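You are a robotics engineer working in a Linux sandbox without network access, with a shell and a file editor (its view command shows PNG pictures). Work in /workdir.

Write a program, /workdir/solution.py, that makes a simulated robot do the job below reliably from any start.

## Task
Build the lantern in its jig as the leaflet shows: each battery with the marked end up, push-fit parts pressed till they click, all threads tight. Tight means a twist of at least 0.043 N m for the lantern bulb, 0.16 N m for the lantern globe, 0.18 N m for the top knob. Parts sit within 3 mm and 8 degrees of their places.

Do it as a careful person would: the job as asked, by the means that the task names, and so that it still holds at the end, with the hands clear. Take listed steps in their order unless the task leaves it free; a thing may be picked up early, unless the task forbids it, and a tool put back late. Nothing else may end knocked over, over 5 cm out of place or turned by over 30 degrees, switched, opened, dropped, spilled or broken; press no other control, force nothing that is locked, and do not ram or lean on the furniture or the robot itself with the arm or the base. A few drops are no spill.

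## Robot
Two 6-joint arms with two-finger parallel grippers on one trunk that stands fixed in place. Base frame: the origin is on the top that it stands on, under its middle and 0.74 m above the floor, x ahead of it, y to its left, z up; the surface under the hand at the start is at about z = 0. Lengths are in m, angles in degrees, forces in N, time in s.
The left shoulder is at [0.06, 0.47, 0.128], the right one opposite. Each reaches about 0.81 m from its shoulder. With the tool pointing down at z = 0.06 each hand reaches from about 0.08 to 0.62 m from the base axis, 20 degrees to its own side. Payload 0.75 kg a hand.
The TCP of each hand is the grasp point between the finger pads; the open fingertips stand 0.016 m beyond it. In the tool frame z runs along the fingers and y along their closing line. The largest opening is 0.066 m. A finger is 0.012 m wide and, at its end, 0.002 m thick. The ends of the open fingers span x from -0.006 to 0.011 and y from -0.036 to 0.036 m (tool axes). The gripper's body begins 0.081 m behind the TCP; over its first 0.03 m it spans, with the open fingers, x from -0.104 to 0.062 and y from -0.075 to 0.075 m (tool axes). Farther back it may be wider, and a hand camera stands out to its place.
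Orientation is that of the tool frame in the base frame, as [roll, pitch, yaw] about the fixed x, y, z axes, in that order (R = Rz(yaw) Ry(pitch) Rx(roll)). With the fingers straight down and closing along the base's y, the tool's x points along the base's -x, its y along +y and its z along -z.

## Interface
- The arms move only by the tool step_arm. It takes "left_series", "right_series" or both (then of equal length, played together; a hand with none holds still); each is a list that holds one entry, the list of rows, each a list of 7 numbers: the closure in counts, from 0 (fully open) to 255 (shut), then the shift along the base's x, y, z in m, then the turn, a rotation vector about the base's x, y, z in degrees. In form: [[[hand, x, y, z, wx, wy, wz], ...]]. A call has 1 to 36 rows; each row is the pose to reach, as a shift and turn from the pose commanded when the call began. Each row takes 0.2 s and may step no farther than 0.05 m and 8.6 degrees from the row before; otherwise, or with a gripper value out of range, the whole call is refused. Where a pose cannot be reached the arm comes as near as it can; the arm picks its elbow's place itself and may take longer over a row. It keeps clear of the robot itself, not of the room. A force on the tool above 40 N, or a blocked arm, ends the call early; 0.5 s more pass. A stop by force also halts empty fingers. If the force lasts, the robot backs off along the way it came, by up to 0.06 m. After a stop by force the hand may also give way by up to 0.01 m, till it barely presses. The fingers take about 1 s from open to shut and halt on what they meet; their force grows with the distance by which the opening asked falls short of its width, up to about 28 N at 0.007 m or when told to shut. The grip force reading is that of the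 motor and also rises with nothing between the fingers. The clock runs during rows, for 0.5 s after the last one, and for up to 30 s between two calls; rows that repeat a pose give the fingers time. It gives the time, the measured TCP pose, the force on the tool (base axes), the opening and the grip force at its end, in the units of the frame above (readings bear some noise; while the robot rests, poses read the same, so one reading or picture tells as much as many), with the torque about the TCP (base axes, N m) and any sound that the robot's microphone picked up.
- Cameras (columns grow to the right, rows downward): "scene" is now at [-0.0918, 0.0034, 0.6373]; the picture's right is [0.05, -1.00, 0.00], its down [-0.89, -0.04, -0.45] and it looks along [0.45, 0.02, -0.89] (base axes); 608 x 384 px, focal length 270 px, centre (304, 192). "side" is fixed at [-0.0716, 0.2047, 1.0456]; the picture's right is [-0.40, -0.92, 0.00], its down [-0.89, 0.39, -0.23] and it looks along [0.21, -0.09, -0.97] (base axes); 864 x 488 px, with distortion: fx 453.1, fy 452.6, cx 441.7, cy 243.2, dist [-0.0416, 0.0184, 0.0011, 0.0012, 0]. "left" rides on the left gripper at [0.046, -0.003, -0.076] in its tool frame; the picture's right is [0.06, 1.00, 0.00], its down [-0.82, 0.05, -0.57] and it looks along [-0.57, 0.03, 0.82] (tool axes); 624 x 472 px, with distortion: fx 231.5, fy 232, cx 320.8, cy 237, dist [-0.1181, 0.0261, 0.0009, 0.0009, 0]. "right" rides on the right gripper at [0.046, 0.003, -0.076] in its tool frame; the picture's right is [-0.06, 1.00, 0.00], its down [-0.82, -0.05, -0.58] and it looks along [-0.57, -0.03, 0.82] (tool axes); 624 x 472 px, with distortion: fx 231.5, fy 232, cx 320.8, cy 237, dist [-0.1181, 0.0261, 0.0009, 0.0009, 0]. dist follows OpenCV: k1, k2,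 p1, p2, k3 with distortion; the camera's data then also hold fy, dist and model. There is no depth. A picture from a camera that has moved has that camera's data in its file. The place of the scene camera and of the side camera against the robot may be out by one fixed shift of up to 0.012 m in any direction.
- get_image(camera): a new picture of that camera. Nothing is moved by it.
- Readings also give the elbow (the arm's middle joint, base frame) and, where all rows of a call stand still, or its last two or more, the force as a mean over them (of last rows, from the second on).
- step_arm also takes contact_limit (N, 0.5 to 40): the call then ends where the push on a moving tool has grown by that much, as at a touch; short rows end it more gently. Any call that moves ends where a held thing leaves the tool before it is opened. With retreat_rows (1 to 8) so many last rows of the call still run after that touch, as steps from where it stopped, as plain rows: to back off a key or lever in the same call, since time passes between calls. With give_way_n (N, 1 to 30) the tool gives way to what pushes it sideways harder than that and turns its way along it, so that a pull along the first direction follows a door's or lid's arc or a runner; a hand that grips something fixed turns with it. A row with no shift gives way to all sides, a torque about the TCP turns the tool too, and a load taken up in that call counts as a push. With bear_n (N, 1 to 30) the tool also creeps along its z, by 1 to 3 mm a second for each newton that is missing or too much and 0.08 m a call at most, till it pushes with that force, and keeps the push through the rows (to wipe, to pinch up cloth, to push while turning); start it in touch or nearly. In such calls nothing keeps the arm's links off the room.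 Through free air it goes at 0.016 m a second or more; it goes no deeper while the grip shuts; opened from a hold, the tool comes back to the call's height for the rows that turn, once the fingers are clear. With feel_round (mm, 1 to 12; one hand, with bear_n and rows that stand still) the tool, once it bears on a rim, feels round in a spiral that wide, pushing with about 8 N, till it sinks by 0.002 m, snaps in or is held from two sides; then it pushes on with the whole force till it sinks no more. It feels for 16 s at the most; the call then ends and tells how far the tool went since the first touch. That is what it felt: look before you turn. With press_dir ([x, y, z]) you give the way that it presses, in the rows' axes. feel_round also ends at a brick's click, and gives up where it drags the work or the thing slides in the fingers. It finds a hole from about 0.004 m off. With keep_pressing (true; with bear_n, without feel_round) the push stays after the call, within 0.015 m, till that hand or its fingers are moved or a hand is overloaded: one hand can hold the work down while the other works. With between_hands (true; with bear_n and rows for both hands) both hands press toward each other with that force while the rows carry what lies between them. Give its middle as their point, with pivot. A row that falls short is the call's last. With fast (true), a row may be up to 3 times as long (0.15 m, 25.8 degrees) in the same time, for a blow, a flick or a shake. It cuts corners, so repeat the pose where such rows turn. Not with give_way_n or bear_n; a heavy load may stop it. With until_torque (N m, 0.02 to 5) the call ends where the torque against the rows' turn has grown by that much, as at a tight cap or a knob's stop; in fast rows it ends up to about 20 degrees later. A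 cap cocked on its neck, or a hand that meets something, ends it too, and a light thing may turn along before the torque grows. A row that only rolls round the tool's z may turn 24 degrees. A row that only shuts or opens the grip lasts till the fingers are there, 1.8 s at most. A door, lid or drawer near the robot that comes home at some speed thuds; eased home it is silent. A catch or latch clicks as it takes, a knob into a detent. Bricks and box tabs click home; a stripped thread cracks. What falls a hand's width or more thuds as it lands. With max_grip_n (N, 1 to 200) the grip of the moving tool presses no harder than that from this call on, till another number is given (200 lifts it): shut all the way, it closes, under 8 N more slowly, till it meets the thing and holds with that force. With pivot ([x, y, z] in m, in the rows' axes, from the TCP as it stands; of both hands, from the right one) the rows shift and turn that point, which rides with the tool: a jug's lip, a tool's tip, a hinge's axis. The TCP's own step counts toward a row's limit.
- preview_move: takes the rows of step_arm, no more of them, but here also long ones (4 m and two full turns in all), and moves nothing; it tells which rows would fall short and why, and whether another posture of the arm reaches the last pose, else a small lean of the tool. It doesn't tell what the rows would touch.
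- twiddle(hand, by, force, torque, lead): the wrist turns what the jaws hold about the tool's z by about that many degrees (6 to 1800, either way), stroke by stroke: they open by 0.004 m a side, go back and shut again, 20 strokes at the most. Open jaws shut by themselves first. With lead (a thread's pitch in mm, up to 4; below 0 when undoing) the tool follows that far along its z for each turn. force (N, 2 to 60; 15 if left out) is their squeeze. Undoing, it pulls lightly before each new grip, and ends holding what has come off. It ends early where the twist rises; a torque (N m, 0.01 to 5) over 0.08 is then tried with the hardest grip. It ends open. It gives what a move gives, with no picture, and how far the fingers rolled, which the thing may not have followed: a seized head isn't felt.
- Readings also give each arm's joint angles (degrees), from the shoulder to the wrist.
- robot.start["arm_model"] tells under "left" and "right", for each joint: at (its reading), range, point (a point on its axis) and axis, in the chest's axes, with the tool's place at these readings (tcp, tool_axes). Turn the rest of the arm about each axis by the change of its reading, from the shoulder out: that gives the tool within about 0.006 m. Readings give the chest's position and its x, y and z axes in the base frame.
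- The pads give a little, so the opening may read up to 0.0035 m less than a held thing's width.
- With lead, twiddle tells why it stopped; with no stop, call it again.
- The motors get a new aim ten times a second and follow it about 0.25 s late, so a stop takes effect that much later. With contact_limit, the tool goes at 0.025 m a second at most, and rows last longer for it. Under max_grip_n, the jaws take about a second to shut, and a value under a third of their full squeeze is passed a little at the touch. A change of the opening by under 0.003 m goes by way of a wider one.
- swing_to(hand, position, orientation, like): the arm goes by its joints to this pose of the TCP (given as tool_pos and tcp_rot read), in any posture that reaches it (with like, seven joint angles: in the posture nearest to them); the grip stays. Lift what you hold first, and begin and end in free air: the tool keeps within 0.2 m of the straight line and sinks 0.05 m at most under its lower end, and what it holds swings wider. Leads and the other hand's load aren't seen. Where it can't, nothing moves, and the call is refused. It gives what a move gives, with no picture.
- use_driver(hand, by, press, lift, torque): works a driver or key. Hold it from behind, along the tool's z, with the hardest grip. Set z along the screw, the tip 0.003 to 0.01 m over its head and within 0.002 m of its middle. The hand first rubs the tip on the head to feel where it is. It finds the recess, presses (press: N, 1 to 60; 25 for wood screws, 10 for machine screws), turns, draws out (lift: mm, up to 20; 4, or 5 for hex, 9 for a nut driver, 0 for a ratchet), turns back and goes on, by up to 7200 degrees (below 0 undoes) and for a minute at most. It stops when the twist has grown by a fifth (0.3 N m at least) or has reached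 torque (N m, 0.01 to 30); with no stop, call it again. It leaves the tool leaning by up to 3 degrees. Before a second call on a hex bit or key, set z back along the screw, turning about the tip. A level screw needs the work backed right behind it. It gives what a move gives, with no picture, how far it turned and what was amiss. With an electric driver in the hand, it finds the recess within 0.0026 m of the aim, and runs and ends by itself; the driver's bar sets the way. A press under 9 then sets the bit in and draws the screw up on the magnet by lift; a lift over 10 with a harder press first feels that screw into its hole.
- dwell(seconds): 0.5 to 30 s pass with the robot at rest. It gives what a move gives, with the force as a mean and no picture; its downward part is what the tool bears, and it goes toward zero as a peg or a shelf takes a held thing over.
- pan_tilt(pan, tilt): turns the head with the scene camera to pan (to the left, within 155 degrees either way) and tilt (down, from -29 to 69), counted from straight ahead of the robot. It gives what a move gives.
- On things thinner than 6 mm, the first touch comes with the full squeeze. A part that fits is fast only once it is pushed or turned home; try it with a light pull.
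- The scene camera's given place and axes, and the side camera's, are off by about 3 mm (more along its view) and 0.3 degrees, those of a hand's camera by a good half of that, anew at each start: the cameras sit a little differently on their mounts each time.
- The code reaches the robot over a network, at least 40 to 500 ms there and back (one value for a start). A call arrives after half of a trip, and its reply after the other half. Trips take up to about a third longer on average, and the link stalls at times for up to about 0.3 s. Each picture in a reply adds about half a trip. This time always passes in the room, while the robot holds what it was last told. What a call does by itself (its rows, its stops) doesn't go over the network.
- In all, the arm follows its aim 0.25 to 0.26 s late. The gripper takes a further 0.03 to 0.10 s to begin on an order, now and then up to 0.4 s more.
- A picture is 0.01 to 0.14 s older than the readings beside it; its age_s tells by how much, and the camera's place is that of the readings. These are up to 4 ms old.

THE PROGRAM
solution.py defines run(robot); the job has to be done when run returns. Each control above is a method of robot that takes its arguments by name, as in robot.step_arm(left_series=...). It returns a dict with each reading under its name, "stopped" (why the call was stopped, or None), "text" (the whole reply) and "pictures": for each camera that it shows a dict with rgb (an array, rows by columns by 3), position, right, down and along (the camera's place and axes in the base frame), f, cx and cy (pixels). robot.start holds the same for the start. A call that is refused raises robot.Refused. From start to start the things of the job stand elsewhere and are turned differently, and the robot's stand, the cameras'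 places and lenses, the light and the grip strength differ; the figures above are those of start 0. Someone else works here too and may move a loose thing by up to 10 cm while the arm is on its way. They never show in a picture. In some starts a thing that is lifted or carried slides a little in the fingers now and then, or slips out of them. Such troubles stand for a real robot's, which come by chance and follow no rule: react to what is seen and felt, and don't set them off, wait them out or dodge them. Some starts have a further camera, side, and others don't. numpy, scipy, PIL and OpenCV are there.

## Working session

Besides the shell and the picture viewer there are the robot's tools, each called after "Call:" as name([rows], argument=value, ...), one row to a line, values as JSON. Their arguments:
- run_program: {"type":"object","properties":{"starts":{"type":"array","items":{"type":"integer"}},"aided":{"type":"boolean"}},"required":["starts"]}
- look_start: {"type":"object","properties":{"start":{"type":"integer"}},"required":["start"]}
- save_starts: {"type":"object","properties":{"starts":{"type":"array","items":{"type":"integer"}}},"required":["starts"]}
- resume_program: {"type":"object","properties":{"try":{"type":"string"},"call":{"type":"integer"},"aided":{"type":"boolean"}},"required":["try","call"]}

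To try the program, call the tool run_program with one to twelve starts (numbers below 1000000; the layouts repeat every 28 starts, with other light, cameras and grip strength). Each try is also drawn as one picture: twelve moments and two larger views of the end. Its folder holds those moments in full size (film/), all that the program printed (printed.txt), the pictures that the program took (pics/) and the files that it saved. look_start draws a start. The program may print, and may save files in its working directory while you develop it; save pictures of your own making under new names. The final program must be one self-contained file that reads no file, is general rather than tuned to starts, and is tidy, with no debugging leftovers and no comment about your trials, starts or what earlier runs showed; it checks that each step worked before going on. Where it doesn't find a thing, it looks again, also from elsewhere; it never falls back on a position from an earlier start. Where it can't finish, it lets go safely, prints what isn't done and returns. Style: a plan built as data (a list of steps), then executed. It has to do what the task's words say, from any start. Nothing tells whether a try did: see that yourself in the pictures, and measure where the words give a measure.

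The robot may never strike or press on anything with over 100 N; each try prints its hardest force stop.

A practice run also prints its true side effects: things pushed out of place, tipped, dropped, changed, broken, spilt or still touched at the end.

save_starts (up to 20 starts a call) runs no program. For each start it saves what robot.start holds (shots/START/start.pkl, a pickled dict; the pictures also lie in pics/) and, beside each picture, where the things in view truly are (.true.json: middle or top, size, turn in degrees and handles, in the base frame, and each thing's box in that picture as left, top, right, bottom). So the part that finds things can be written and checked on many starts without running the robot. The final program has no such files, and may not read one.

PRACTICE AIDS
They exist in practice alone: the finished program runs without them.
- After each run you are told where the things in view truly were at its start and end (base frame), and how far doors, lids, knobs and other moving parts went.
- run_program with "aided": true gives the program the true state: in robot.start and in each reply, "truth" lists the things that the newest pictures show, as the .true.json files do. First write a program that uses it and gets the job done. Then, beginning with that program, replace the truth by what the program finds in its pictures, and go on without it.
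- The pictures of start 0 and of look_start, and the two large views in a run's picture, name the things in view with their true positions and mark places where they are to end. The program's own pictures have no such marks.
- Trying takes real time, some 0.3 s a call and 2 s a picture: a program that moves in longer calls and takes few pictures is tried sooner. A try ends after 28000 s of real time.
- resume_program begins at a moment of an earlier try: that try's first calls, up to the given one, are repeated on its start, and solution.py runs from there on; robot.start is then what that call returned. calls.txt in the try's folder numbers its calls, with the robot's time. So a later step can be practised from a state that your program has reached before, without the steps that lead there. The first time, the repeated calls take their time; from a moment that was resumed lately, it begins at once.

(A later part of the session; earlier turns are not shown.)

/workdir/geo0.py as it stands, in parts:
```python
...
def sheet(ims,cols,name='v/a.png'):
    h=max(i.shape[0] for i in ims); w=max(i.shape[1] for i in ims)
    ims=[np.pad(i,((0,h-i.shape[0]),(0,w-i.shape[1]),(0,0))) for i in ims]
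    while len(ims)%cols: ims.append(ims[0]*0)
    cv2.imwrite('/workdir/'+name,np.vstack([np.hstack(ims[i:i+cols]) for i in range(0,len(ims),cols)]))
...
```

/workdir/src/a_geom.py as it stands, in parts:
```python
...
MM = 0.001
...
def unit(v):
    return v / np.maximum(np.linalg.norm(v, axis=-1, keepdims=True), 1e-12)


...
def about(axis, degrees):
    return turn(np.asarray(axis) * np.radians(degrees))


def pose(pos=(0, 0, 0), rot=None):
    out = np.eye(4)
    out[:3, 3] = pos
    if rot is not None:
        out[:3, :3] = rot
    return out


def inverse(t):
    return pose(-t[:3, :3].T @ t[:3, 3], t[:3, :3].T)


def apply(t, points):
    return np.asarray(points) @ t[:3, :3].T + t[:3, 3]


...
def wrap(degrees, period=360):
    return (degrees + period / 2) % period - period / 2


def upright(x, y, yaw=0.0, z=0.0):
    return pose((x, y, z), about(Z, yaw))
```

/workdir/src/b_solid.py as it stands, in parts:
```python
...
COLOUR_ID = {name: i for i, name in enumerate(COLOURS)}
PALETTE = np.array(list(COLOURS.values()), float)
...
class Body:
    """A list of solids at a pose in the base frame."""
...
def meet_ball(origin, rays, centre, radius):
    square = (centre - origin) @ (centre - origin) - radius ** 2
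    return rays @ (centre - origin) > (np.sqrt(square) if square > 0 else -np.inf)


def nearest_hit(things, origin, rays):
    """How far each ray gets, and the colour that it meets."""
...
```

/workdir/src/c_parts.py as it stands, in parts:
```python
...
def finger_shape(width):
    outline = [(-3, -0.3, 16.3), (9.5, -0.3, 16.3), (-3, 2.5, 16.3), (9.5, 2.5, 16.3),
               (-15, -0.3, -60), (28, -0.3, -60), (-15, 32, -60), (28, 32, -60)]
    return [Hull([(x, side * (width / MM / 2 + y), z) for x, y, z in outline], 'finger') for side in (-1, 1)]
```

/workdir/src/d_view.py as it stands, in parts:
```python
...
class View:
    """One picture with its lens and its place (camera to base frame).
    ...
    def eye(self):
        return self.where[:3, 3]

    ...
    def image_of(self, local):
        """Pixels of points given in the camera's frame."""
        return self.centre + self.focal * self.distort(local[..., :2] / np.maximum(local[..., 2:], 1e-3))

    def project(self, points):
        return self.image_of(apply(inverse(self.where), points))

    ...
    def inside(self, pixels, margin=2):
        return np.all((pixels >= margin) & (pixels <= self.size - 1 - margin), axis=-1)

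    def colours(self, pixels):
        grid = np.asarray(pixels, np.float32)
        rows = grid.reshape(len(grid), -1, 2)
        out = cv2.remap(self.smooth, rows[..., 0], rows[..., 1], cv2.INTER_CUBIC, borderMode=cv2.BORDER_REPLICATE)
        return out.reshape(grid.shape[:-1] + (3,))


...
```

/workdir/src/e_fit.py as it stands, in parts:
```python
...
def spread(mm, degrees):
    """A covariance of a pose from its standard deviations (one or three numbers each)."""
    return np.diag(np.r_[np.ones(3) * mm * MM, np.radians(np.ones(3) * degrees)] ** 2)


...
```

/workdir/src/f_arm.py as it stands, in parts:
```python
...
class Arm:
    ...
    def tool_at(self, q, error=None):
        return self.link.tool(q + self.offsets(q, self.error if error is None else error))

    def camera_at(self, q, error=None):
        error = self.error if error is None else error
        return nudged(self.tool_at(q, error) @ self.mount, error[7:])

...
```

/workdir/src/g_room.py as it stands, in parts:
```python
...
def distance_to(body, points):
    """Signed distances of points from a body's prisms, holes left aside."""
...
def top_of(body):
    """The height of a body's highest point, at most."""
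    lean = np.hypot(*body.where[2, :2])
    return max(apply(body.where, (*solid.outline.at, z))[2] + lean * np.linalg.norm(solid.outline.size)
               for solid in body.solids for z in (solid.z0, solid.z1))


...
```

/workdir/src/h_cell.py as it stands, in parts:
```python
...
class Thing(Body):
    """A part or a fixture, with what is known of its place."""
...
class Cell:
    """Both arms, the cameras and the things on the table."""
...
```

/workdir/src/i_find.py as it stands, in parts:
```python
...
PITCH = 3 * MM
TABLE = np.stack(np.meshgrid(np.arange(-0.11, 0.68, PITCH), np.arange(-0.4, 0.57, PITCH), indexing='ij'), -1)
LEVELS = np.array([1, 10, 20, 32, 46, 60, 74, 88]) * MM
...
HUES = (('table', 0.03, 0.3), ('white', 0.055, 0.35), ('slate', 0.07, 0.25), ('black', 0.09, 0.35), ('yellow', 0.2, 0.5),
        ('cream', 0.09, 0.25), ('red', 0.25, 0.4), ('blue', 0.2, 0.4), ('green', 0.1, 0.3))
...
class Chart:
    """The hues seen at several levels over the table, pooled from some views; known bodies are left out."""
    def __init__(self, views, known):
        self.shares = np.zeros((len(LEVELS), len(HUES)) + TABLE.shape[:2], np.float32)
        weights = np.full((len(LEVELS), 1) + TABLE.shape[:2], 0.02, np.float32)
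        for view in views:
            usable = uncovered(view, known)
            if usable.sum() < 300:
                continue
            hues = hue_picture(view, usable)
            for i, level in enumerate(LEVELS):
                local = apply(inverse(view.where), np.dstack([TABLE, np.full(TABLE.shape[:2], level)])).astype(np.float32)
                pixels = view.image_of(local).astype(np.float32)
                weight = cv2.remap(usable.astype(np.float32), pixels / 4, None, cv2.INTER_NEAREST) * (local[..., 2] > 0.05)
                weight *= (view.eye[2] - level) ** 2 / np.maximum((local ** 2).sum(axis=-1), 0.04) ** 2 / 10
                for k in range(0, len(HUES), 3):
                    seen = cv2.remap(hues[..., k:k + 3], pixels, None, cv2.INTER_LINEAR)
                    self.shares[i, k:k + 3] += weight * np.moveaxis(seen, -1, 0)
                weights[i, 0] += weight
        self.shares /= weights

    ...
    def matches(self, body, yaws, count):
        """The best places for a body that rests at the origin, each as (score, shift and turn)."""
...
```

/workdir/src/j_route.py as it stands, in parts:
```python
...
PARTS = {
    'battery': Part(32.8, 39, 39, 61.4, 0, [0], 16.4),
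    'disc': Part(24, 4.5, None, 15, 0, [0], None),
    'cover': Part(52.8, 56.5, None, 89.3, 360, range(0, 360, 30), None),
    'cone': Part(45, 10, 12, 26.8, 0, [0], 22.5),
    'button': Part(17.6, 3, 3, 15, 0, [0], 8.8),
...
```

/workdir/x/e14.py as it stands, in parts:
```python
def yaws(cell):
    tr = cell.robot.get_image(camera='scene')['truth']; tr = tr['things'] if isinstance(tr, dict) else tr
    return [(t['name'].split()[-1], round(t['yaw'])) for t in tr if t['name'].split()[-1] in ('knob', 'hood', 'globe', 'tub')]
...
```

Call:
run_program(starts=[1,9,18,22,11,13], aided=true)

```text
start 1: the program ran to its end; ended at 97 s after 59 calls; force stops 0; side effects: none; picture: runs/032_start1/film.png
truly, at the start (base frame, m): large battery middle [0.159, 0.267, 0.031], turned -146.0 degrees; large battery middle [-0.013, 0.291, 0.031], turned 32.0 degrees; large battery middle [0.253, 0.245, 0.031], turned -98.0 degrees; large battery middle [0.221, 0.328, 0.031], turned 99.0 degrees; contact disc middle [0.35, 0.455, 0.008], turned 10.0 degrees; reflector cone middle [0.156, -0.162, 0.014], turned -8.0 degrees; diffuser tube middle [0.261, -0.243, 0.024], turned 19.0 degrees; globe gasket middle [0.429, 0.123, 0.004], turned 95.0 degrees; lantern hood middle [0.486, 0.415, 0.009], turned -173.0 degrees; sealing washer middle [0.142, -0.036, 0.004], turned 17.0 degrees; battery cover middle [0.362, 0.269, 0.045], turned 77.0 degrees; switch button middle [0.45, -0.252, 0.008], turned 126.0 degrees; lantern bulb middle [0.198, -0.002, 0.019], turned 124.0 degrees; lantern globe middle [0.136, 0.161, 0.062], turned 61.0 degrees; guard bar middle [0.356, -0.045, 0.058], turned -84.0 degrees; guard bar middle [0.36, -0.09, 0.058],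 turned -84.0 degrees
truly, at the end (base frame, m): large battery middle [0.159, 0.267, 0.031], turned -146.0 degrees; large battery middle [-0.013, 0.291, 0.031], turned 32.0 degrees; large battery middle [0.253, 0.245, 0.031], turned -98.0 degrees; large battery middle [0.221, 0.328, 0.031], turned 99.0 degrees; contact disc middle [0.35, 0.455, 0.008], turned 10.0 degrees; reflector cone middle [0.156, -0.162, 0.014], turned -8.0 degrees; diffuser tube middle [0.261, -0.243, 0.024], turned 19.0 degrees; globe gasket middle [0.429, 0.123, 0.004], turned 95.0 degrees; lantern hood middle [0.486, 0.415, 0.009], turned -173.0 degrees; sealing washer middle [0.142, -0.036, 0.004], turned 17.0 degrees; battery cover middle [0.362, 0.269, 0.045], turned 77.0 degrees; switch button middle [0.45, -0.252, 0.008], turned 126.0 degrees; lantern bulb middle [0.198, -0.002, 0.019], turned 124.0 degrees; lantern globe middle [0.136, 0.161, 0.062], turned 61.0 degrees; guard bar middle [0.356, -0.045, 0.058], turned -84.0 degrees; guard bar middle [0.36, -0.09, 0.058], turned -84.0 degrees
left 1111s111 [-0.4 -0.2 -0.2  2.4 -0.2 -0.2  0.1] [ 1.  -0.1  0.3] [293.8 110.    0.3] [1.5 1.  0.9 0.8 0.3 0.4 0.7]
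right 1s111111 [-1.  -0.3  0.   2.1  0.5  1.2  0.1] [ 0.  -1.5 -2.3] [297.5 113.3   0.7] [0.9 0.8 0.9 0.6 0.7 0.7 0.4 0.3]
clock 96.5

start 9: the program ran to its end; ended at 101 s after 61 calls; force stops 0; side effects: none; picture: runs/032_start9/film.png
truly, at the start (base frame, m): large battery middle [0.207, -0.042, 0.031], turned 129.0 degrees; large battery middle [0.044, 0.286, 0.031], turned 122.0 degrees; large battery middle [0.306, 0.318, 0.031], turned 147.0 degrees; large battery middle [0.585, 0.452, 0.031], turned -121.0 degrees; contact disc middle [0.212, 0.392, 0.008], turned 16.0 degrees; reflector cone middle [0.127, 0.264, 0.014], turned -131.0 degrees; diffuser tube middle [0.243, 0.07, 0.024], turned -80.0 degrees; globe gasket middle [0.513, -0.219, 0.004], turned -154.0 degrees; lantern hood middle [0.422, 0.418, 0.009], turned -25.0 degrees; sealing washer middle [0.461, 0.031, 0.004], turned 174.0 degrees; battery cover middle [0.443, 0.267, 0.045], turned -85.0 degrees; switch button middle [0.231, -0.123, 0.008], turned 60.0 degrees; lantern bulb middle [0.513, -0.294, 0.019], turned 42.0 degrees; lantern globe middle [0.146, -0.123, 0.062], turned -132.0 degrees; guard bar middle [0.403, -0.036, 0.058], turned -90.0 degrees; guard bar middle [0.403, -0.081, 0.058], turned -90.0 degrees
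truly, at the end (base frame, m): large battery middle [0.207, -0.042, 0.031], turned 129.0 degrees; large battery middle [0.044, 0.286, 0.031], turned 122.0 degrees; large battery middle [0.306, 0.318, 0.031], turned 147.0 degrees; large battery middle [0.585, 0.452, 0.031], turned -121.0 degrees; contact disc middle [0.212, 0.392, 0.008], turned 16.0 degrees; reflector cone middle [0.127, 0.264, 0.014], turned -131.0 degrees; diffuser tube middle [0.243, 0.07, 0.024], turned -80.0 degrees; globe gasket middle [0.513, -0.219, 0.004], turned -154.0 degrees; lantern hood middle [0.422, 0.418, 0.009], turned -25.0 degrees; sealing washer middle [0.461, 0.031, 0.004], turned 174.0 degrees; battery cover middle [0.443, 0.267, 0.045], turned -85.0 degrees; switch button middle [0.231, -0.123, 0.008], turned 60.0 degrees; lantern bulb middle [0.513, -0.294, 0.019], turned 42.0 degrees; lantern globe middle [0.146, -0.123, 0.062], turned -132.0 degrees; guard bar middle [0.403, -0.036, 0.058], turned -90.0 degrees; guard bar middle [0.403, -0.081, 0.058], turned -90.0 degrees
left s1111111 [-0.1 -0.  -0.1  1.5  2.4 -4.4  0.1] [-1.9  0.3  0.6] [335.3 110.5  -0.4] [0.8 0.7 0.5 0.4 0.2 0.8 0.2]
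right 11111111 [-0.5 -0.  -0.2  1.8  1.2  2.8  0.1] [-0.9  0.6 -0.4] [341.6 117.7  -0.3] [0.7 0.7 0.4 0.4 0.4 0.8 0.4 0.4]
clock 101.1

start 18: the program ran to its end; ended at 124 s after 59 calls; force stops 0; side effects: none; picture: runs/032_start18/film.png
truly, at the start (base frame, m): large battery middle [0.304, 0.276, 0.031], turned -2.0 degrees; large battery middle [0.279, 0.383, 0.031], turned -168.0 degrees; large battery middle [0.272, -0.118, 0.031], turned -68.0 degrees; large battery middle [0.192, 0.347, 0.031], turned -137.0 degrees; contact disc middle [0.145, 0.181, 0.008], turned 9.0 degrees; reflector cone middle [0.54, -0.246, 0.014], turned -51.0 degrees; diffuser tube middle [0.24, -0.282, 0.024], turned -34.0 degrees; globe gasket middle [0.196, 0.074, 0.004], turned 177.0 degrees; lantern hood middle [0.52, 0.425, 0.009], turned -114.0 degrees; sealing washer middle [0.344, -0.04, 0.004], turned 173.0 degrees; battery cover middle [0.434, 0.262, 0.045], turned -82.0 degrees; switch button middle [0.249, -0.167, 0.008], turned 152.0 degrees; lantern bulb middle [0.297, -0.011, 0.019], turned -16.0 degrees; lantern globe middle [0.115, -0.022, 0.062], turned 111.0 degrees; guard bar middle [0.415, -0.06, 0.058], turned -90.0 degrees; guard bar middle [0.415, -0.105, 0.058], turned -90.0 degrees
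truly, at the end (base frame, m): large battery middle [0.304, 0.276, 0.031], turned -2.0 degrees; large battery middle [0.279, 0.383, 0.031], turned -168.0 degrees; large battery middle [0.272, -0.118, 0.031], turned -68.0 degrees; large battery middle [0.192, 0.347, 0.031], turned -137.0 degrees; contact disc middle [0.145, 0.181, 0.008], turned 9.0 degrees; reflector cone middle [0.54, -0.246, 0.014], turned -51.0 degrees; diffuser tube middle [0.24, -0.282, 0.024], turned -34.0 degrees; globe gasket middle [0.196, 0.074, 0.004], turned 177.0 degrees; lantern hood middle [0.52, 0.425, 0.009], turned -114.0 degrees; sealing washer middle [0.344, -0.04, 0.004], turned 173.0 degrees; battery cover middle [0.434, 0.262, 0.045], turned -82.0 degrees; switch button middle [0.249, -0.167, 0.008], turned 152.0 degrees; lantern bulb middle [0.297, -0.011, 0.019], turned -16.0 degrees; lantern globe middle [0.115, -0.022, 0.062], turned 111.0 degrees; guard bar middle [0.415, -0.06, 0.058], turned -90.0 degrees; guard bar middle [0.415, -0.105, 0.058], turned -90.0 degrees
left s1111111 [ 0.3  0.1 -0.5 -0.4  0.6 -2.7  0.1] [-0.5  1.1  2.7] [344.1 114.1   0. ] [0.6 0.5 0.5 0.6 0.3 0.4 0.5]
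right s1111111 [-1.2 -0.2  0.3  2.5  0.8  1.6  0. ] [0.2 1.  0.6] [344.1 115.1  -0.1] [0.6 1.4 0.8 0.6 0.5 1.  0.2 0.3]
clock 123.5

start 22: the program ran to its end; ended at 89 s after 51 calls; force stops 0; side effects: none; picture: runs/032_start22/film.png
truly, at the start (base frame, m): large battery middle [0.241, 0.127, 0.031], turned 172.0 degrees; large battery middle [0.199, 0.531, 0.031], turned 68.0 degrees; large battery middle [0.273, 0.442, 0.031], turned -64.0 degrees; large battery middle [0.346, 0.465, 0.031], turned -83.0 degrees; contact disc middle [0.061, 0.328, 0.008], turned 8.0 degrees; reflector cone middle [0.169, 0.149, 0.014], turned -80.0 degrees; diffuser tube middle [0.48, 0.233, 0.024], turned 152.0 degrees; globe gasket middle [0.225, 0.276, 0.004], turned 78.0 degrees; lantern hood middle [0.443, 0.521, 0.009], turned -95.0 degrees; sealing washer middle [0.12, -0.02, 0.004], turned -162.0 degrees; battery cover middle [0.397, 0.362, 0.045], turned -88.0 degrees; switch button middle [0.243, -0.003, 0.008], turned 65.0 degrees; lantern bulb middle [0.474, 0.182, 0.019], turned 15.0 degrees; lantern globe middle [0.592, -0.065, 0.062], turned 39.0 degrees; guard bar middle [0.398, 0.035, 0.058], turned -103.0 degrees; guard bar middle [0.388, -0.009, 0.058], turned -103.0 degrees
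truly, at the end (base frame, m): large battery middle [0.241, 0.127, 0.031], turned 172.0 degrees; large battery middle [0.199, 0.531, 0.031], turned 68.0 degrees; large battery middle [0.273, 0.442, 0.031], turned -64.0 degrees; large battery middle [0.346, 0.465, 0.031], turned -83.0 degrees; contact disc middle [0.061, 0.328, 0.008], turned 8.0 degrees; reflector cone middle [0.169, 0.149, 0.014], turned -80.0 degrees; diffuser tube middle [0.48, 0.233, 0.024], turned 152.0 degrees; globe gasket middle [0.225, 0.276, 0.004], turned 78.0 degrees; lantern hood middle [0.443, 0.521, 0.009], turned -95.0 degrees; sealing washer middle [0.12, -0.02, 0.004], turned -162.0 degrees; battery cover middle [0.397, 0.362, 0.045], turned -88.0 degrees; switch button middle [0.243, -0.003, 0.008], turned 65.0 degrees; lantern bulb middle [0.474, 0.182, 0.019], turned 15.0 degrees; lantern globe middle [0.592, -0.065, 0.062], turned 39.0 degrees; guard bar middle [0.398, 0.035, 0.058], turned -103.0 degrees; guard bar middle [0.388, -0.009, 0.058], turned -103.0 degrees
left 11111s11 [ 0.5 -0.1 -0.2 -1.8 -0.1 -2.5  0.3] [ 0.8 -0.1  2.8] [346.2 216.4   0.5] [1.  1.  0.4 1.  0.6 0.4 1.1]
right sss1ss11 [-0.9 -0.2 -0.6  3.1  0.3 -5.4  0.3] [-1.   0.3 -1.4] [346.5 216.8   0.5] [0.4 1.  0.6 0.4 1.1 0.2 0.3 0.1]
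clock 88.8

start 11: the program ran to its end; ended at 99 s after 55 calls; force stops 0; side effects: none; picture: runs/032_start11/film.png
truly, at the start (base frame, m): large battery middle [0.171, 0.258, 0.031], turned -104.0 degrees; large battery middle [0.213, 0.336, 0.031], turned 47.0 degrees; large battery middle [0.484, 0.08, 0.031], turned -4.0 degrees; large battery middle [0.178, 0.531, 0.031], turned 73.0 degrees; contact disc middle [0.328, 0.445, 0.008], turned -102.0 degrees; reflector cone middle [0.24, 0.195, 0.014], turned -115.0 degrees; diffuser tube middle [0.292, 0.035, 0.024], turned 85.0 degrees; globe gasket middle [0.534, -0.168, 0.004], turned -33.0 degrees; lantern hood middle [0.564, 0.479, 0.009], turned 49.0 degrees; sealing washer middle [0.243, -0.082, 0.004], turned -69.0 degrees; battery cover middle [0.424, 0.303, 0.045], turned -95.0 degrees; switch button middle [0.268, 0.281, 0.008], turned -175.0 degrees; lantern bulb middle [0.168, -0.099, 0.019], turned -139.0 degrees; lantern globe middle [0.181, 0.076, 0.062], turned -136.0 degrees; guard bar middle [0.394, 0.016, 0.058], turned -79.0 degrees; guard bar middle [0.403, -0.029, 0.058], turned -79.0 degrees
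truly, at the end (base frame, m): large battery middle [0.171, 0.258, 0.031], turned -104.0 degrees; large battery middle [0.213, 0.336, 0.031], turned 47.0 degrees; large battery middle [0.484, 0.08, 0.031], turned -4.0 degrees; large battery middle [0.178, 0.531, 0.031], turned 73.0 degrees; contact disc middle [0.328, 0.445, 0.008], turned -102.0 degrees; reflector cone middle [0.24, 0.195, 0.014], turned -115.0 degrees; diffuser tube middle [0.292, 0.035, 0.024], turned 85.0 degrees; globe gasket middle [0.534, -0.168, 0.004], turned -33.0 degrees; lantern hood middle [0.564, 0.479, 0.009], turned 49.0 degrees; sealing washer middle [0.243, -0.082, 0.004], turned -69.0 degrees; battery cover middle [0.424, 0.303, 0.045], turned -95.0 degrees; switch button middle [0.268, 0.281, 0.008], turned -175.0 degrees; lantern bulb middle [0.168, -0.099, 0.019], turned -139.0 degrees; lantern globe middle [0.181, 0.076, 0.062], turned -136.0 degrees; guard bar middle [0.394, 0.016, 0.058], turned -79.0 degrees; guard bar middle [0.403, -0.029, 0.058], turned -79.0 degrees
left 11111111 [-0.5 -0.  -0.4  3.   1.5 -1.3  0.3] [ 0.   0.6 -1.5] [338.8 159.6  -0. ] [1.2 1.  1.3 0.6 0.7 0.4 0.5 0.9]
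right ss11ss11 [-0.4 -0.4  0.6  1.4 -1.  -4.7  0.2] [-0.9  0.4 -0.5] [344.7 165.   -0. ] [0.7 0.5 0.5 0.9 0.4 0.5 0.2 0.1]
clock 98.1

start 13: the program ran to its end; ended at 98 s after 61 calls; force stops 0; side effects: none; picture: runs/032_start13/film.png
truly, at the start (base frame, m): large battery middle [0.216, 0.096, 0.031], turned -177.0 degrees; large battery middle [0.223, 0.287, 0.031], turned -114.0 degrees; large battery middle [0.305, 0.245, 0.031], turned 117.0 degrees; large battery middle [0.219, 0.399, 0.031], turned -44.0 degrees; contact disc middle [0.306, 0.414, 0.008], turned -81.0 degrees; reflector cone middle [0.432, -0.173, 0.014], turned 34.0 degrees; diffuser tube middle [0.5, -0.165, 0.024], turned 32.0 degrees; globe gasket middle [0.224, -0.175, 0.004], turned 69.0 degrees; lantern hood middle [0.437, 0.438, 0.009], turned 179.0 degrees; sealing washer middle [0.242, -0.077, 0.004], turned -143.0 degrees; battery cover middle [0.423, 0.282, 0.045], turned 0.0 degrees; switch button middle [0.18, -0.021, 0.008], turned -151.0 degrees; lantern bulb middle [0.403, -0.239, 0.019], turned 105.0 degrees; lantern globe middle [0.277, -0.261, 0.062], turned 179.0 degrees; guard bar middle [0.318, -0.048, 0.058], turned -95.0 degrees; guard bar middle [0.315, -0.093, 0.058], turned -95.0 degrees
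truly, at the end (base frame, m): large battery middle [0.216, 0.096, 0.031], turned -177.0 degrees; large battery middle [0.223, 0.287, 0.031], turned -114.0 degrees; large battery middle [0.305, 0.245, 0.031], turned 117.0 degrees; large battery middle [0.219, 0.399, 0.031], turned -44.0 degrees; contact disc middle [0.306, 0.414, 0.008], turned -81.0 degrees; reflector cone middle [0.432, -0.173, 0.014], turned 34.0 degrees; diffuser tube middle [0.5, -0.165, 0.024], turned 32.0 degrees; globe gasket middle [0.224, -0.175, 0.004], turned 69.0 degrees; lantern hood middle [0.437, 0.438, 0.009], turned 179.0 degrees; sealing washer middle [0.242, -0.077, 0.004], turned -143.0 degrees; battery cover middle [0.423, 0.282, 0.045], turned 0.0 degrees; switch button middle [0.18, -0.021, 0.008], turned -151.0 degrees; lantern bulb middle [0.403, -0.239, 0.019], turned 105.0 degrees; lantern globe middle [0.277, -0.261, 0.062], turned 179.0 degrees; guard bar middle [0.318, -0.048, 0.058], turned -95.0 degrees; guard bar middle [0.315, -0.093, 0.058], turned -95.0 degrees
left 11111111 [ 0.3  0.1  0.2 -1.5 -0.6  2.9  0.1] [-0.6 -0.5  1.3] [347.1 115.9  -0.1] [0.7 0.8 0.4 0.6 0.4 0.4 0.5 0.6]
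right s1111111 [-1.  -0.5  0.5  2.   0.8 -2.1  0.2] [-0.3  1.9  2.3] [345.1 114.5  -0.2] [0.8 1.2 0.9 0.6 0.6 1.2 0.9 0.2]
clock 97.8
```

```bash
cd /workdir
sed -i 's/np.arange(-0.4, 0.57, PITCH)/np.arange(-0.4, 0.62, PITCH)/' src/i_find.py
cat > sv.py <<'EOF'
from geo0 import *
NAMES = dict(battery='large battery', disc='contact disc', cone='reflector cone', tube='diffuser tube', gasket='globe gasket', hood='lantern hood', washer='sealing washer', cover='battery cover',
             button='switch button', bulb='lantern bulb', globe='lantern globe', bar='guard bar', knob='top knob', handle='carrying handle', rack='bar holder', stand='handle', base='lantern tub', leaflet='lantern leaflet')
def unpack(d,cell=None):
    v=View.__new__(View); v.__dict__.update(d); v.rgb=d['rgb'].astype(np.float32); v.smooth=cv2.GaussianBlur(v.rgb,(0,0),.7); v.hands=[]
    if d.get('arm_name') and cell:
        v.arm=a=getattr(cell,d['arm_name']); v.where=a.camera_at(v.q); v.hands=[Body(finger_shape(v.width),a.tool_at(v.q))]; v.doubt=spread(.7,.3)
    return v
def load(s,run='032'):
    D=pickle.load(open(f'runs/{run}_start{s}/log.pkl','rb'))
    class R: start=D['start']
    cell=Cell(R)
    for a in cell.arms: a.error=D['errors'][a.name]
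    cell.things.append(Thing('base',D['base']))
    return cell,[unpack(d,cell) for d in D['views']],D
EOF
cat > t6.py <<'EOF'
from sv import *
ims=[]
for s in (1,9,18,22,11,13):
    cell,views,D=load(s)
    T=list(D['truth'].values()); print(s,[ (t['name'],t['centre'],t['size'],t['yaw'],t.get('tilt')) for t in T if any(k in t['name'] for k in ('leaflet','tub ','jig')) or t['name'].endswith('tub')])
    if s==1: print(sorted(set(t['name'] for t in T)))
    ch=Chart(views,cell.fixtures[:3])
    col=PALETTE[[COLOUR_ID[h[0]] for h in HUES]]
    im=np.einsum('kij,kc->ijc',ch.shares[0],col)[::-1,::-1,::-1]
    ims.append(cv2.resize(im.astype(np.uint8),None,fx=1.3,fy=1.3))
sheet(ims,3)
EOF
time python3 t6.py
```

```text
1 []
['battery cover', 'contact disc', 'diffuser tube', 'globe gasket', 'guard bar', 'lantern bulb', 'lantern globe', 'lantern hood', 'large battery', 'reflector cone', 'sealing washer', 'switch button']
9 []
18 []
22 []
11 []
13 []
real	1m5.944s
user	1m5.022s
sys	0m0.918s
```

View /workdir/v/a.png

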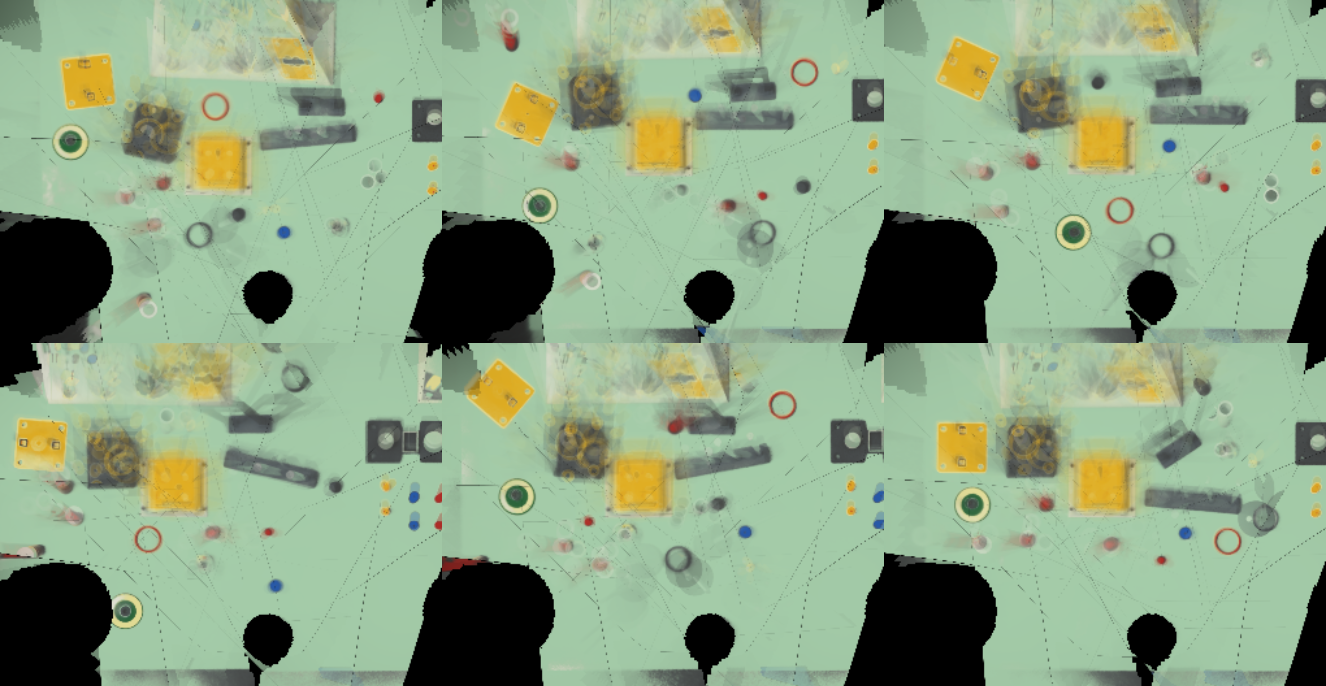

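```bash
cd /workdir; sed -i 's/seen = cv2.remap(hues\[..., k:k + 3\], pixels, None, cv2.INTER_LINEAR)/seen = cv2.remap(hues[..., k:k + 3], pixels, None, cv2.INTER_LINEAR, borderMode=cv2.BORDER_REPLICATE)/' src/i_find.py
cat > t7.py <<'EOF'
from sv import *
for s in map(int,sys.argv[1:]):
    cell,views,D=load(s); T=list(D['truth'].values())
    ch=Chart(views,cell.fixtures[:3]+cell.things); out=[]; t0=time.time()
    for kind in ('battery','disc','cone','tube','gasket','hood','washer','cover','button','bulb','globe','knob'):
        n=4 if kind=='battery' else 1
        m=ch.matches(Thing(kind,pose()),[0] if not PARTS[kind].period else range(0,PARTS[kind].period,10),n+(1 if not PARTS[kind].period else 0))
        tr=np.array([t['centre'][:2] for t in T if t['name']==NAMES[kind]] or [[9,9]])
        out.append(kind+' '+' '.join('%.2f%s'%(sc,'' if np.linalg.norm(tr-w[:2,3],axis=1).min()<.014 else 'x') for sc,w in m))
    print(s,' | '.join(out),'%.0fs'%(time.time()-t0))
EOF
(python3 t7.py 1 9 18 > /tmp/o1 &  python3 t7.py 22 11 13 > /tmp/o2; wait; cat /tmp/o1 /tmp/o2)
cat > t8.py <<'EOF'
from sv import *
cell,views,D=load(1); ims=[]
for tilt in (20,26):
  acc=[]
  W=pose((.497,.085,0),about(Y,tilt)); g=np.mgrid[300:-20:-1,260:-260:-1]; P=apply(W,np.dstack([0*g[0],g[1],g[0]])*MM)
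  for v in views:
    px=v.project(P); ok=v.inside(px)&(px[...,1]<230)&(apply(inverse(v.where),P)[...,2]>.05)
    acc.append((ok.mean(),v.colours(px)*ok[...,None]))
  acc.sort(key=lambda a:-a[0]); ims+=[np.clip(a[1],0,255).astype(np.uint8)[...,::-1] for a in acc[:2]]
sheet(ims,2)
EOF
python3 t8.py
```

```text
1 battery 0.30 0.27x 0.23x 0.20 0.15x | disc 0.45 0.00x | cone 1.55x 1.47x | tube 0.49x 0.44x | gasket 0.01x 0.01x | hood 0.79 | washer 0.72 0.02x | cover 0.53 | button 0.63 0.02x | bulb 0.66x 0.64 | globe 0.90x 0.88x | knob 0.85x 0.83x 10s
9 battery 0.25x 0.24 0.22 0.22x 0.21 | disc 0.34 0.00x | cone 1.51x 1.40x | tube 0.50x 0.49x | gasket 0.06 0.02x | hood 0.65 | washer 0.62 0.20x | cover 0.57 | button 0.42 0.28x | bulb 0.81 0.74x | globe 0.97x 0.81x | knob 0.87x 0.82x 8s
18 battery 0.25 0.20 0.17 0.15 0.05x | disc 0.63 0.00x | cone 1.51x 1.40x | tube 0.21x 0.19x | gasket 0.02x 0.01x | hood 0.72 | washer 0.72 0.02x | cover 0.55 | button 0.43 0.07x | bulb 0.67x 0.64 | globe 0.93x 0.76x | knob 0.83x 0.79x 9s
22 battery 0.45x 0.37x 0.35 0.29 0.27x | disc 0.46 0.00x | cone 1.51x 1.42x | tube 0.83x 0.65x | gasket 0.09x 0.09 | hood 0.38 | washer 0.67 0.51x | cover 0.56 | button 0.76x 0.74x | bulb 1.31x 1.19x | globe 0.99x 0.85x | knob 0.83x 0.80x 10s
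11 battery 0.26x 0.23 0.23x 0.23x 0.21 | disc 0.49 0.00x | cone 1.51x 1.39x | tube 0.52x 0.48x | gasket 0.08x 0.04 | hood 0.72 | washer 0.67 0.59x | cover 0.58 | button 0.64 0.55x | bulb 0.51 0.50x | globe 0.98x 0.80x | knob 0.80x 0.79x 9s
13 battery 0.31 0.29 0.26 0.26 0.01x | disc 0.53 0.00x | cone 1.51x 1.40x | tube 0.32x 0.13x | gasket 0.09 0.01x | hood 0.66 | washer 0.66 0.02x | cover 0.55 | button 0.40 0.22x | bulb 0.73 0.68x | globe 0.94x 0.78x | knob 0.85x 0.80x 8s
```

View /workdir/v/a.png

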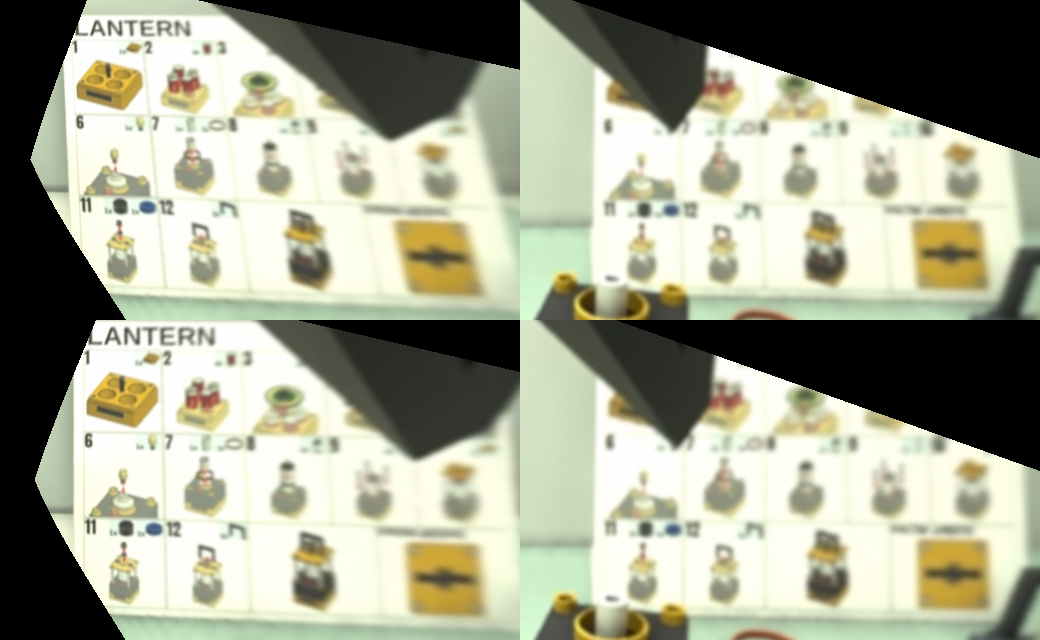

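```bash
cd /workdir; cat > src/i_find.py <<'EOF'


# ---------------------------------------------------------------- finding things on the table

PITCH = 3 * MM
TABLE = np.stack(np.meshgrid(np.arange(-0.11, 0.68, PITCH), np.arange(-0.4, 0.62, PITCH), indexing='ij'), -1)
LEVELS = np.array([1, 10, 20, 32, 46, 60, 74, 88]) * MM
# A colour, how far its tint and its brightness may stray, and its traits: dark, pale, yellow, red, blue, green.
HUES = (('table', 0.03, 0.3, (0, 0, 0, 0, 0, 0)), ('white', 0.055, 0.35, (0, 1, 0, 0, 0, 0)),
        ('slate', 0.07, 0.25, (0.8, 0.2, 0, 0, 0, 0)), ('black', 0.09, 0.35, (1, 0, 0, 0, 0, 0)),
        ('yellow', 0.17, 0.5, (0, 0, 1, 0, 0, 0)), ('cream', 0.09, 0.25, (0, 0.5, 0.7, 0, 0, 0)),
        ('red', 0.25, 0.4, (0, 0, 0, 1.3, 0, 0)), ('orange', 0.2, 0.4, (0, 0, 0, 1.3, 0, 0)),
        ('blue', 0.2, 0.4, (0, 0, 0, 0, 1, 0)), ('green', 0.1, 0.3, (0.2, 0, 0, 0, 0, 1)))


def tones_of(rgb):
    """Two tints and the brightness, on a logarithmic scale."""
    return np.log(np.float32(rgb) + 20) @ np.float32([[1, 0, 0.33], [-1, -1, 0.33], [0, 1, 0.33]])


def traits_of(tones):
    odds = []
    for name, tint, brightness, _ in HUES:
        off = (tones - tones_of(PALETTE[COLOUR_ID[name]])) / np.float32([tint, tint, brightness])
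        odds.append((1 + np.einsum('...i,...i', off, off) / 8) ** -5.5 / (tint * brightness))
    odds = np.stack(odds, -1)
    return odds @ np.float32([hue[3] for hue in HUES]) / odds.sum(axis=-1, keepdims=True)


def uncovered(view, bodies):
    """For every fourth pixel, whether it looks at the table past the robot and past these bodies."""
    pixels = np.stack(np.meshgrid(*(np.arange(0, n, 4) for n in view.size)), -1)
    rays = view.rays(pixels.reshape(-1, 2))
    covered = (rays[:, 2] > -0.35) | np.isfinite(nearest_hit(view.hands + bodies, view.eye, rays)[0])
    for centre, radius in view.robot_balls:
        covered |= meet_ball(view.eye, rays, centre, radius)
    covered = covered.reshape(pixels.shape[:2]) | (pixels[..., 1] > view.last_row)
    return cv2.dilate(covered.astype(np.uint8), np.ones((3, 3))) == 0


def trait_picture(view, usable):
    """The traits of every pixel, once the table's local colour has been evened out."""
    tones = tones_of(view.smooth)
    small = tones[::4, ::4]
    table = np.median(small[usable & (small[..., 2] >= np.percentile(small[usable][:, 2], 35))], axis=0)
    for leeway in (0.07, 0.04, 0.03):
        weight = usable * np.exp(-0.5 * (((small - table) / (leeway, leeway, 0.2)) ** 2).sum(axis=-1))
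        sums = cv2.GaussianBlur(np.dstack([(small - table) * weight[..., None], weight]), (0, 0), 11)
        table = table + sums[..., :3] / (sums[..., 3:] + 0.003)
    table = cv2.resize(np.float32(table), tuple(map(int, view.size)))
    return traits_of(tones - table + tones_of(PALETTE[COLOUR_ID['table']]))


class Chart:
    """The traits seen at several levels over the table, pooled from some views; known bodies are left out."""

    def __init__(self, views, known):
        self.traits = np.zeros((len(LEVELS),) + TABLE.shape[:2] + (6,), np.float32)
        self.weights = np.full((len(LEVELS),) + TABLE.shape[:2], 0.01, np.float32)
        for view in views:
            usable = uncovered(view, known)
            if usable.sum() > 300:
                self.add(view, usable)
        self.traits = np.moveaxis(self.traits / self.weights[..., None], -1, 1).copy()

    def add(self, view, usable):
        halves = [np.ascontiguousarray(half) for half in np.split(trait_picture(view, usable), 2, axis=-1)]
        ground = apply(inverse(view.where), np.dstack([TABLE, np.zeros(TABLE.shape[:2])]))[::2, ::2]
        for i, level in enumerate(LEVELS):
            local = ground + level * view.where[2, :3]
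            sharpness = (view.eye[2] - level) ** 2 / np.maximum((local ** 2).sum(axis=-1), 0.04) ** 2 / 10
            coarse = np.float32(np.dstack([view.image_of(local), sharpness * (local[..., 2] > 0.05)]))
            fine = cv2.warpAffine(coarse, 2 * np.eye(2, 3), TABLE.shape[1::-1], borderMode=cv2.BORDER_REPLICATE)
            pixels = np.ascontiguousarray(fine[..., :2])
            weight = cv2.remap(np.float32(usable), pixels / 4, None, cv2.INTER_NEAREST) * fine[..., 2]
            self.traits[i] += weight[..., None] * np.dstack([cv2.remap(h, pixels, None, cv2.INTER_LINEAR) for h in halves])
            self.weights[i] += weight

    @staticmethod
    def patterns(body):
        """For a few levels, the traits expected at the cells round a body, and last the mask of those cells."""
        middle, size = body.ball
        half = int((np.linalg.norm(middle[:2]) + size) / PITCH) + 4
        cells = np.moveaxis(np.mgrid[-half:half + 1, -half:half + 1], 0, -1).reshape(-1, 2) * PITCH
        looks = traits_of(tones_of(PALETTE))
        looks[COLOUR_ID['any']] = (0.2, 0.4, 0, 0, 0, 0)
        eyes = [about(Z, 60 * i) @ about(Y, 25 * (i < 6)) @ Z * 0.35 for i in range(7)]
        highest, patterns = np.abs(LEVELS - top_of(body)).argmin(), {}
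        for i in {0, highest // 2, highest}:
            points = np.c_[cells, np.full(len(cells), LEVELS[i])]
            close = distance_to(body, points) < 10 * MM
            expected = np.mean([looks[nearest_hit([body], eye, unit(points[close] - eye))[1]] for eye in eyes], axis=0)
            pattern = np.zeros((len(cells), 7), np.float32)
            pattern[close] = np.c_[expected, np.ones(close.sum())]
            patterns[i] = pattern.T.reshape(7, 2 * half + 1, -1)
        return patterns

    def matches(self, body, yaws, count):
        """The best places for a body that rests at the origin, each as (score, shift and turn)."""
        patterns, scores = self.patterns(body), []
        energy = sum((pattern[:6] ** 2).sum() for pattern in patterns.values())
        for yaw in yaws:
            sums = np.zeros((7,) + TABLE.shape[:2], np.float32)
            for i, pattern in patterns.items():
                side = pattern.shape[1]
                spun = cv2.getRotationMatrix2D((side // 2, side // 2), yaw, 1)
                for total, seen, expected in zip(sums, [*self.traits[i], (self.traits[i] ** 2).sum(axis=0)], pattern):
                    if expected.max() > 0.05:
                        expected = cv2.warpAffine(expected, spun, (side, side))
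                        total += cv2.filter2D(seen, -1, expected, borderType=cv2.BORDER_CONSTANT)
            scores.append(sums[:6].sum(axis=0) / np.sqrt(energy * (sums[6] + 0.05 * energy)))
        scores, found = np.array(scores), []
        for _ in range(count):
            k, row, column = np.unravel_index(scores.argmax(), scores.shape)
            found.append((scores[k, row, column], upright(*TABLE[row, column], yaws[k])))
            alike = np.abs(wrap(np.array(yaws) - yaws[k])) < 60
            scores[alike[:, None, None] & (np.linalg.norm(TABLE - TABLE[row, column], axis=-1) < 0.02)] = -1
        return found
EOF
sed -i 's/ch=Chart(views,cell.fixtures\[:3\]+cell.things); out=\[\]; t0=time.time()/t0=time.time(); ch=Chart(views,cell.fixtures[:3]+cell.things); out=["%.0fs"%(time.time()-t0)]; t0=time.time()/' t7.py
(python3 t7.py 1 9 18 > /tmp/o1 &  python3 t7.py 22 11 13 > /tmp/o2; wait; cat /tmp/o1 /tmp/o2)
```

```text
1 6s | battery 0.76 0.74 0.74 0.62 0.61x | disc 0.81 0.39x | cone 0.77x 0.77x | tube 0.75x 0.74x | gasket 0.62 0.31x | hood 0.90 | washer 0.86 0.29x | cover 0.89 | button 0.85 0.80x | bulb 0.82 0.70x | globe 0.85 0.81x | knob 0.93x 0.82x 5s
9 6s | battery 0.76 0.73 0.66 0.63 0.60x | disc 0.82 0.39x | cone 0.75x 0.74x | tube 0.76x 0.74x | gasket 0.68 0.33x | hood 0.89 | washer 0.79 0.59x | cover 0.89 | button 0.88 0.79x | bulb 0.78 0.72x | globe 0.89 0.82x | knob 0.93x 0.82x 5s
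18 6s | battery 0.76 0.75 0.73 0.70 0.58x | disc 0.88 0.39x | cone 0.75x 0.74x | tube 0.73x 0.72x | gasket 0.70 0.30x | hood 0.89 | washer 0.86 0.30x | cover 0.88 | button 0.88 0.80x | bulb 0.85 0.72x | globe 0.83 0.81x | knob 0.90x 0.83x 5s
22 6s | battery 0.80 0.74 0.62 0.59x 0.55x | disc 0.76 0.37x | cone 0.74x 0.72x | tube 0.76x 0.73x | gasket 0.76 0.30x | hood 0.83 | washer 0.84 0.72x | cover 0.87 | button 0.89x 0.86x | bulb 0.74x 0.74 | globe 0.83x 0.79x | knob 0.91x 0.82x 5s
11 6s | battery 0.75 0.75 0.62 0.60x 0.60x | disc 0.84 0.41x | cone 0.76x 0.75x | tube 0.76x 0.74x | gasket 0.65 0.34x | hood 0.89 | washer 0.86 0.76x | cover 0.88 | button 0.90 0.81x | bulb 0.79 0.72x | globe 0.90 0.82x | knob 0.89x 0.82x 5s
13 6s | battery 0.80 0.79 0.74 0.71 0.57x | disc 0.84 0.39x | cone 0.78x 0.78x | tube 0.72x 0.72x | gasket 0.78 0.28x | hood 0.90 | washer 0.86 0.37x | cover 0.89 | button 0.86 0.79x | bulb 0.83 0.72x | globe 0.89 0.81x | knob 0.84x 0.83x 5s
```

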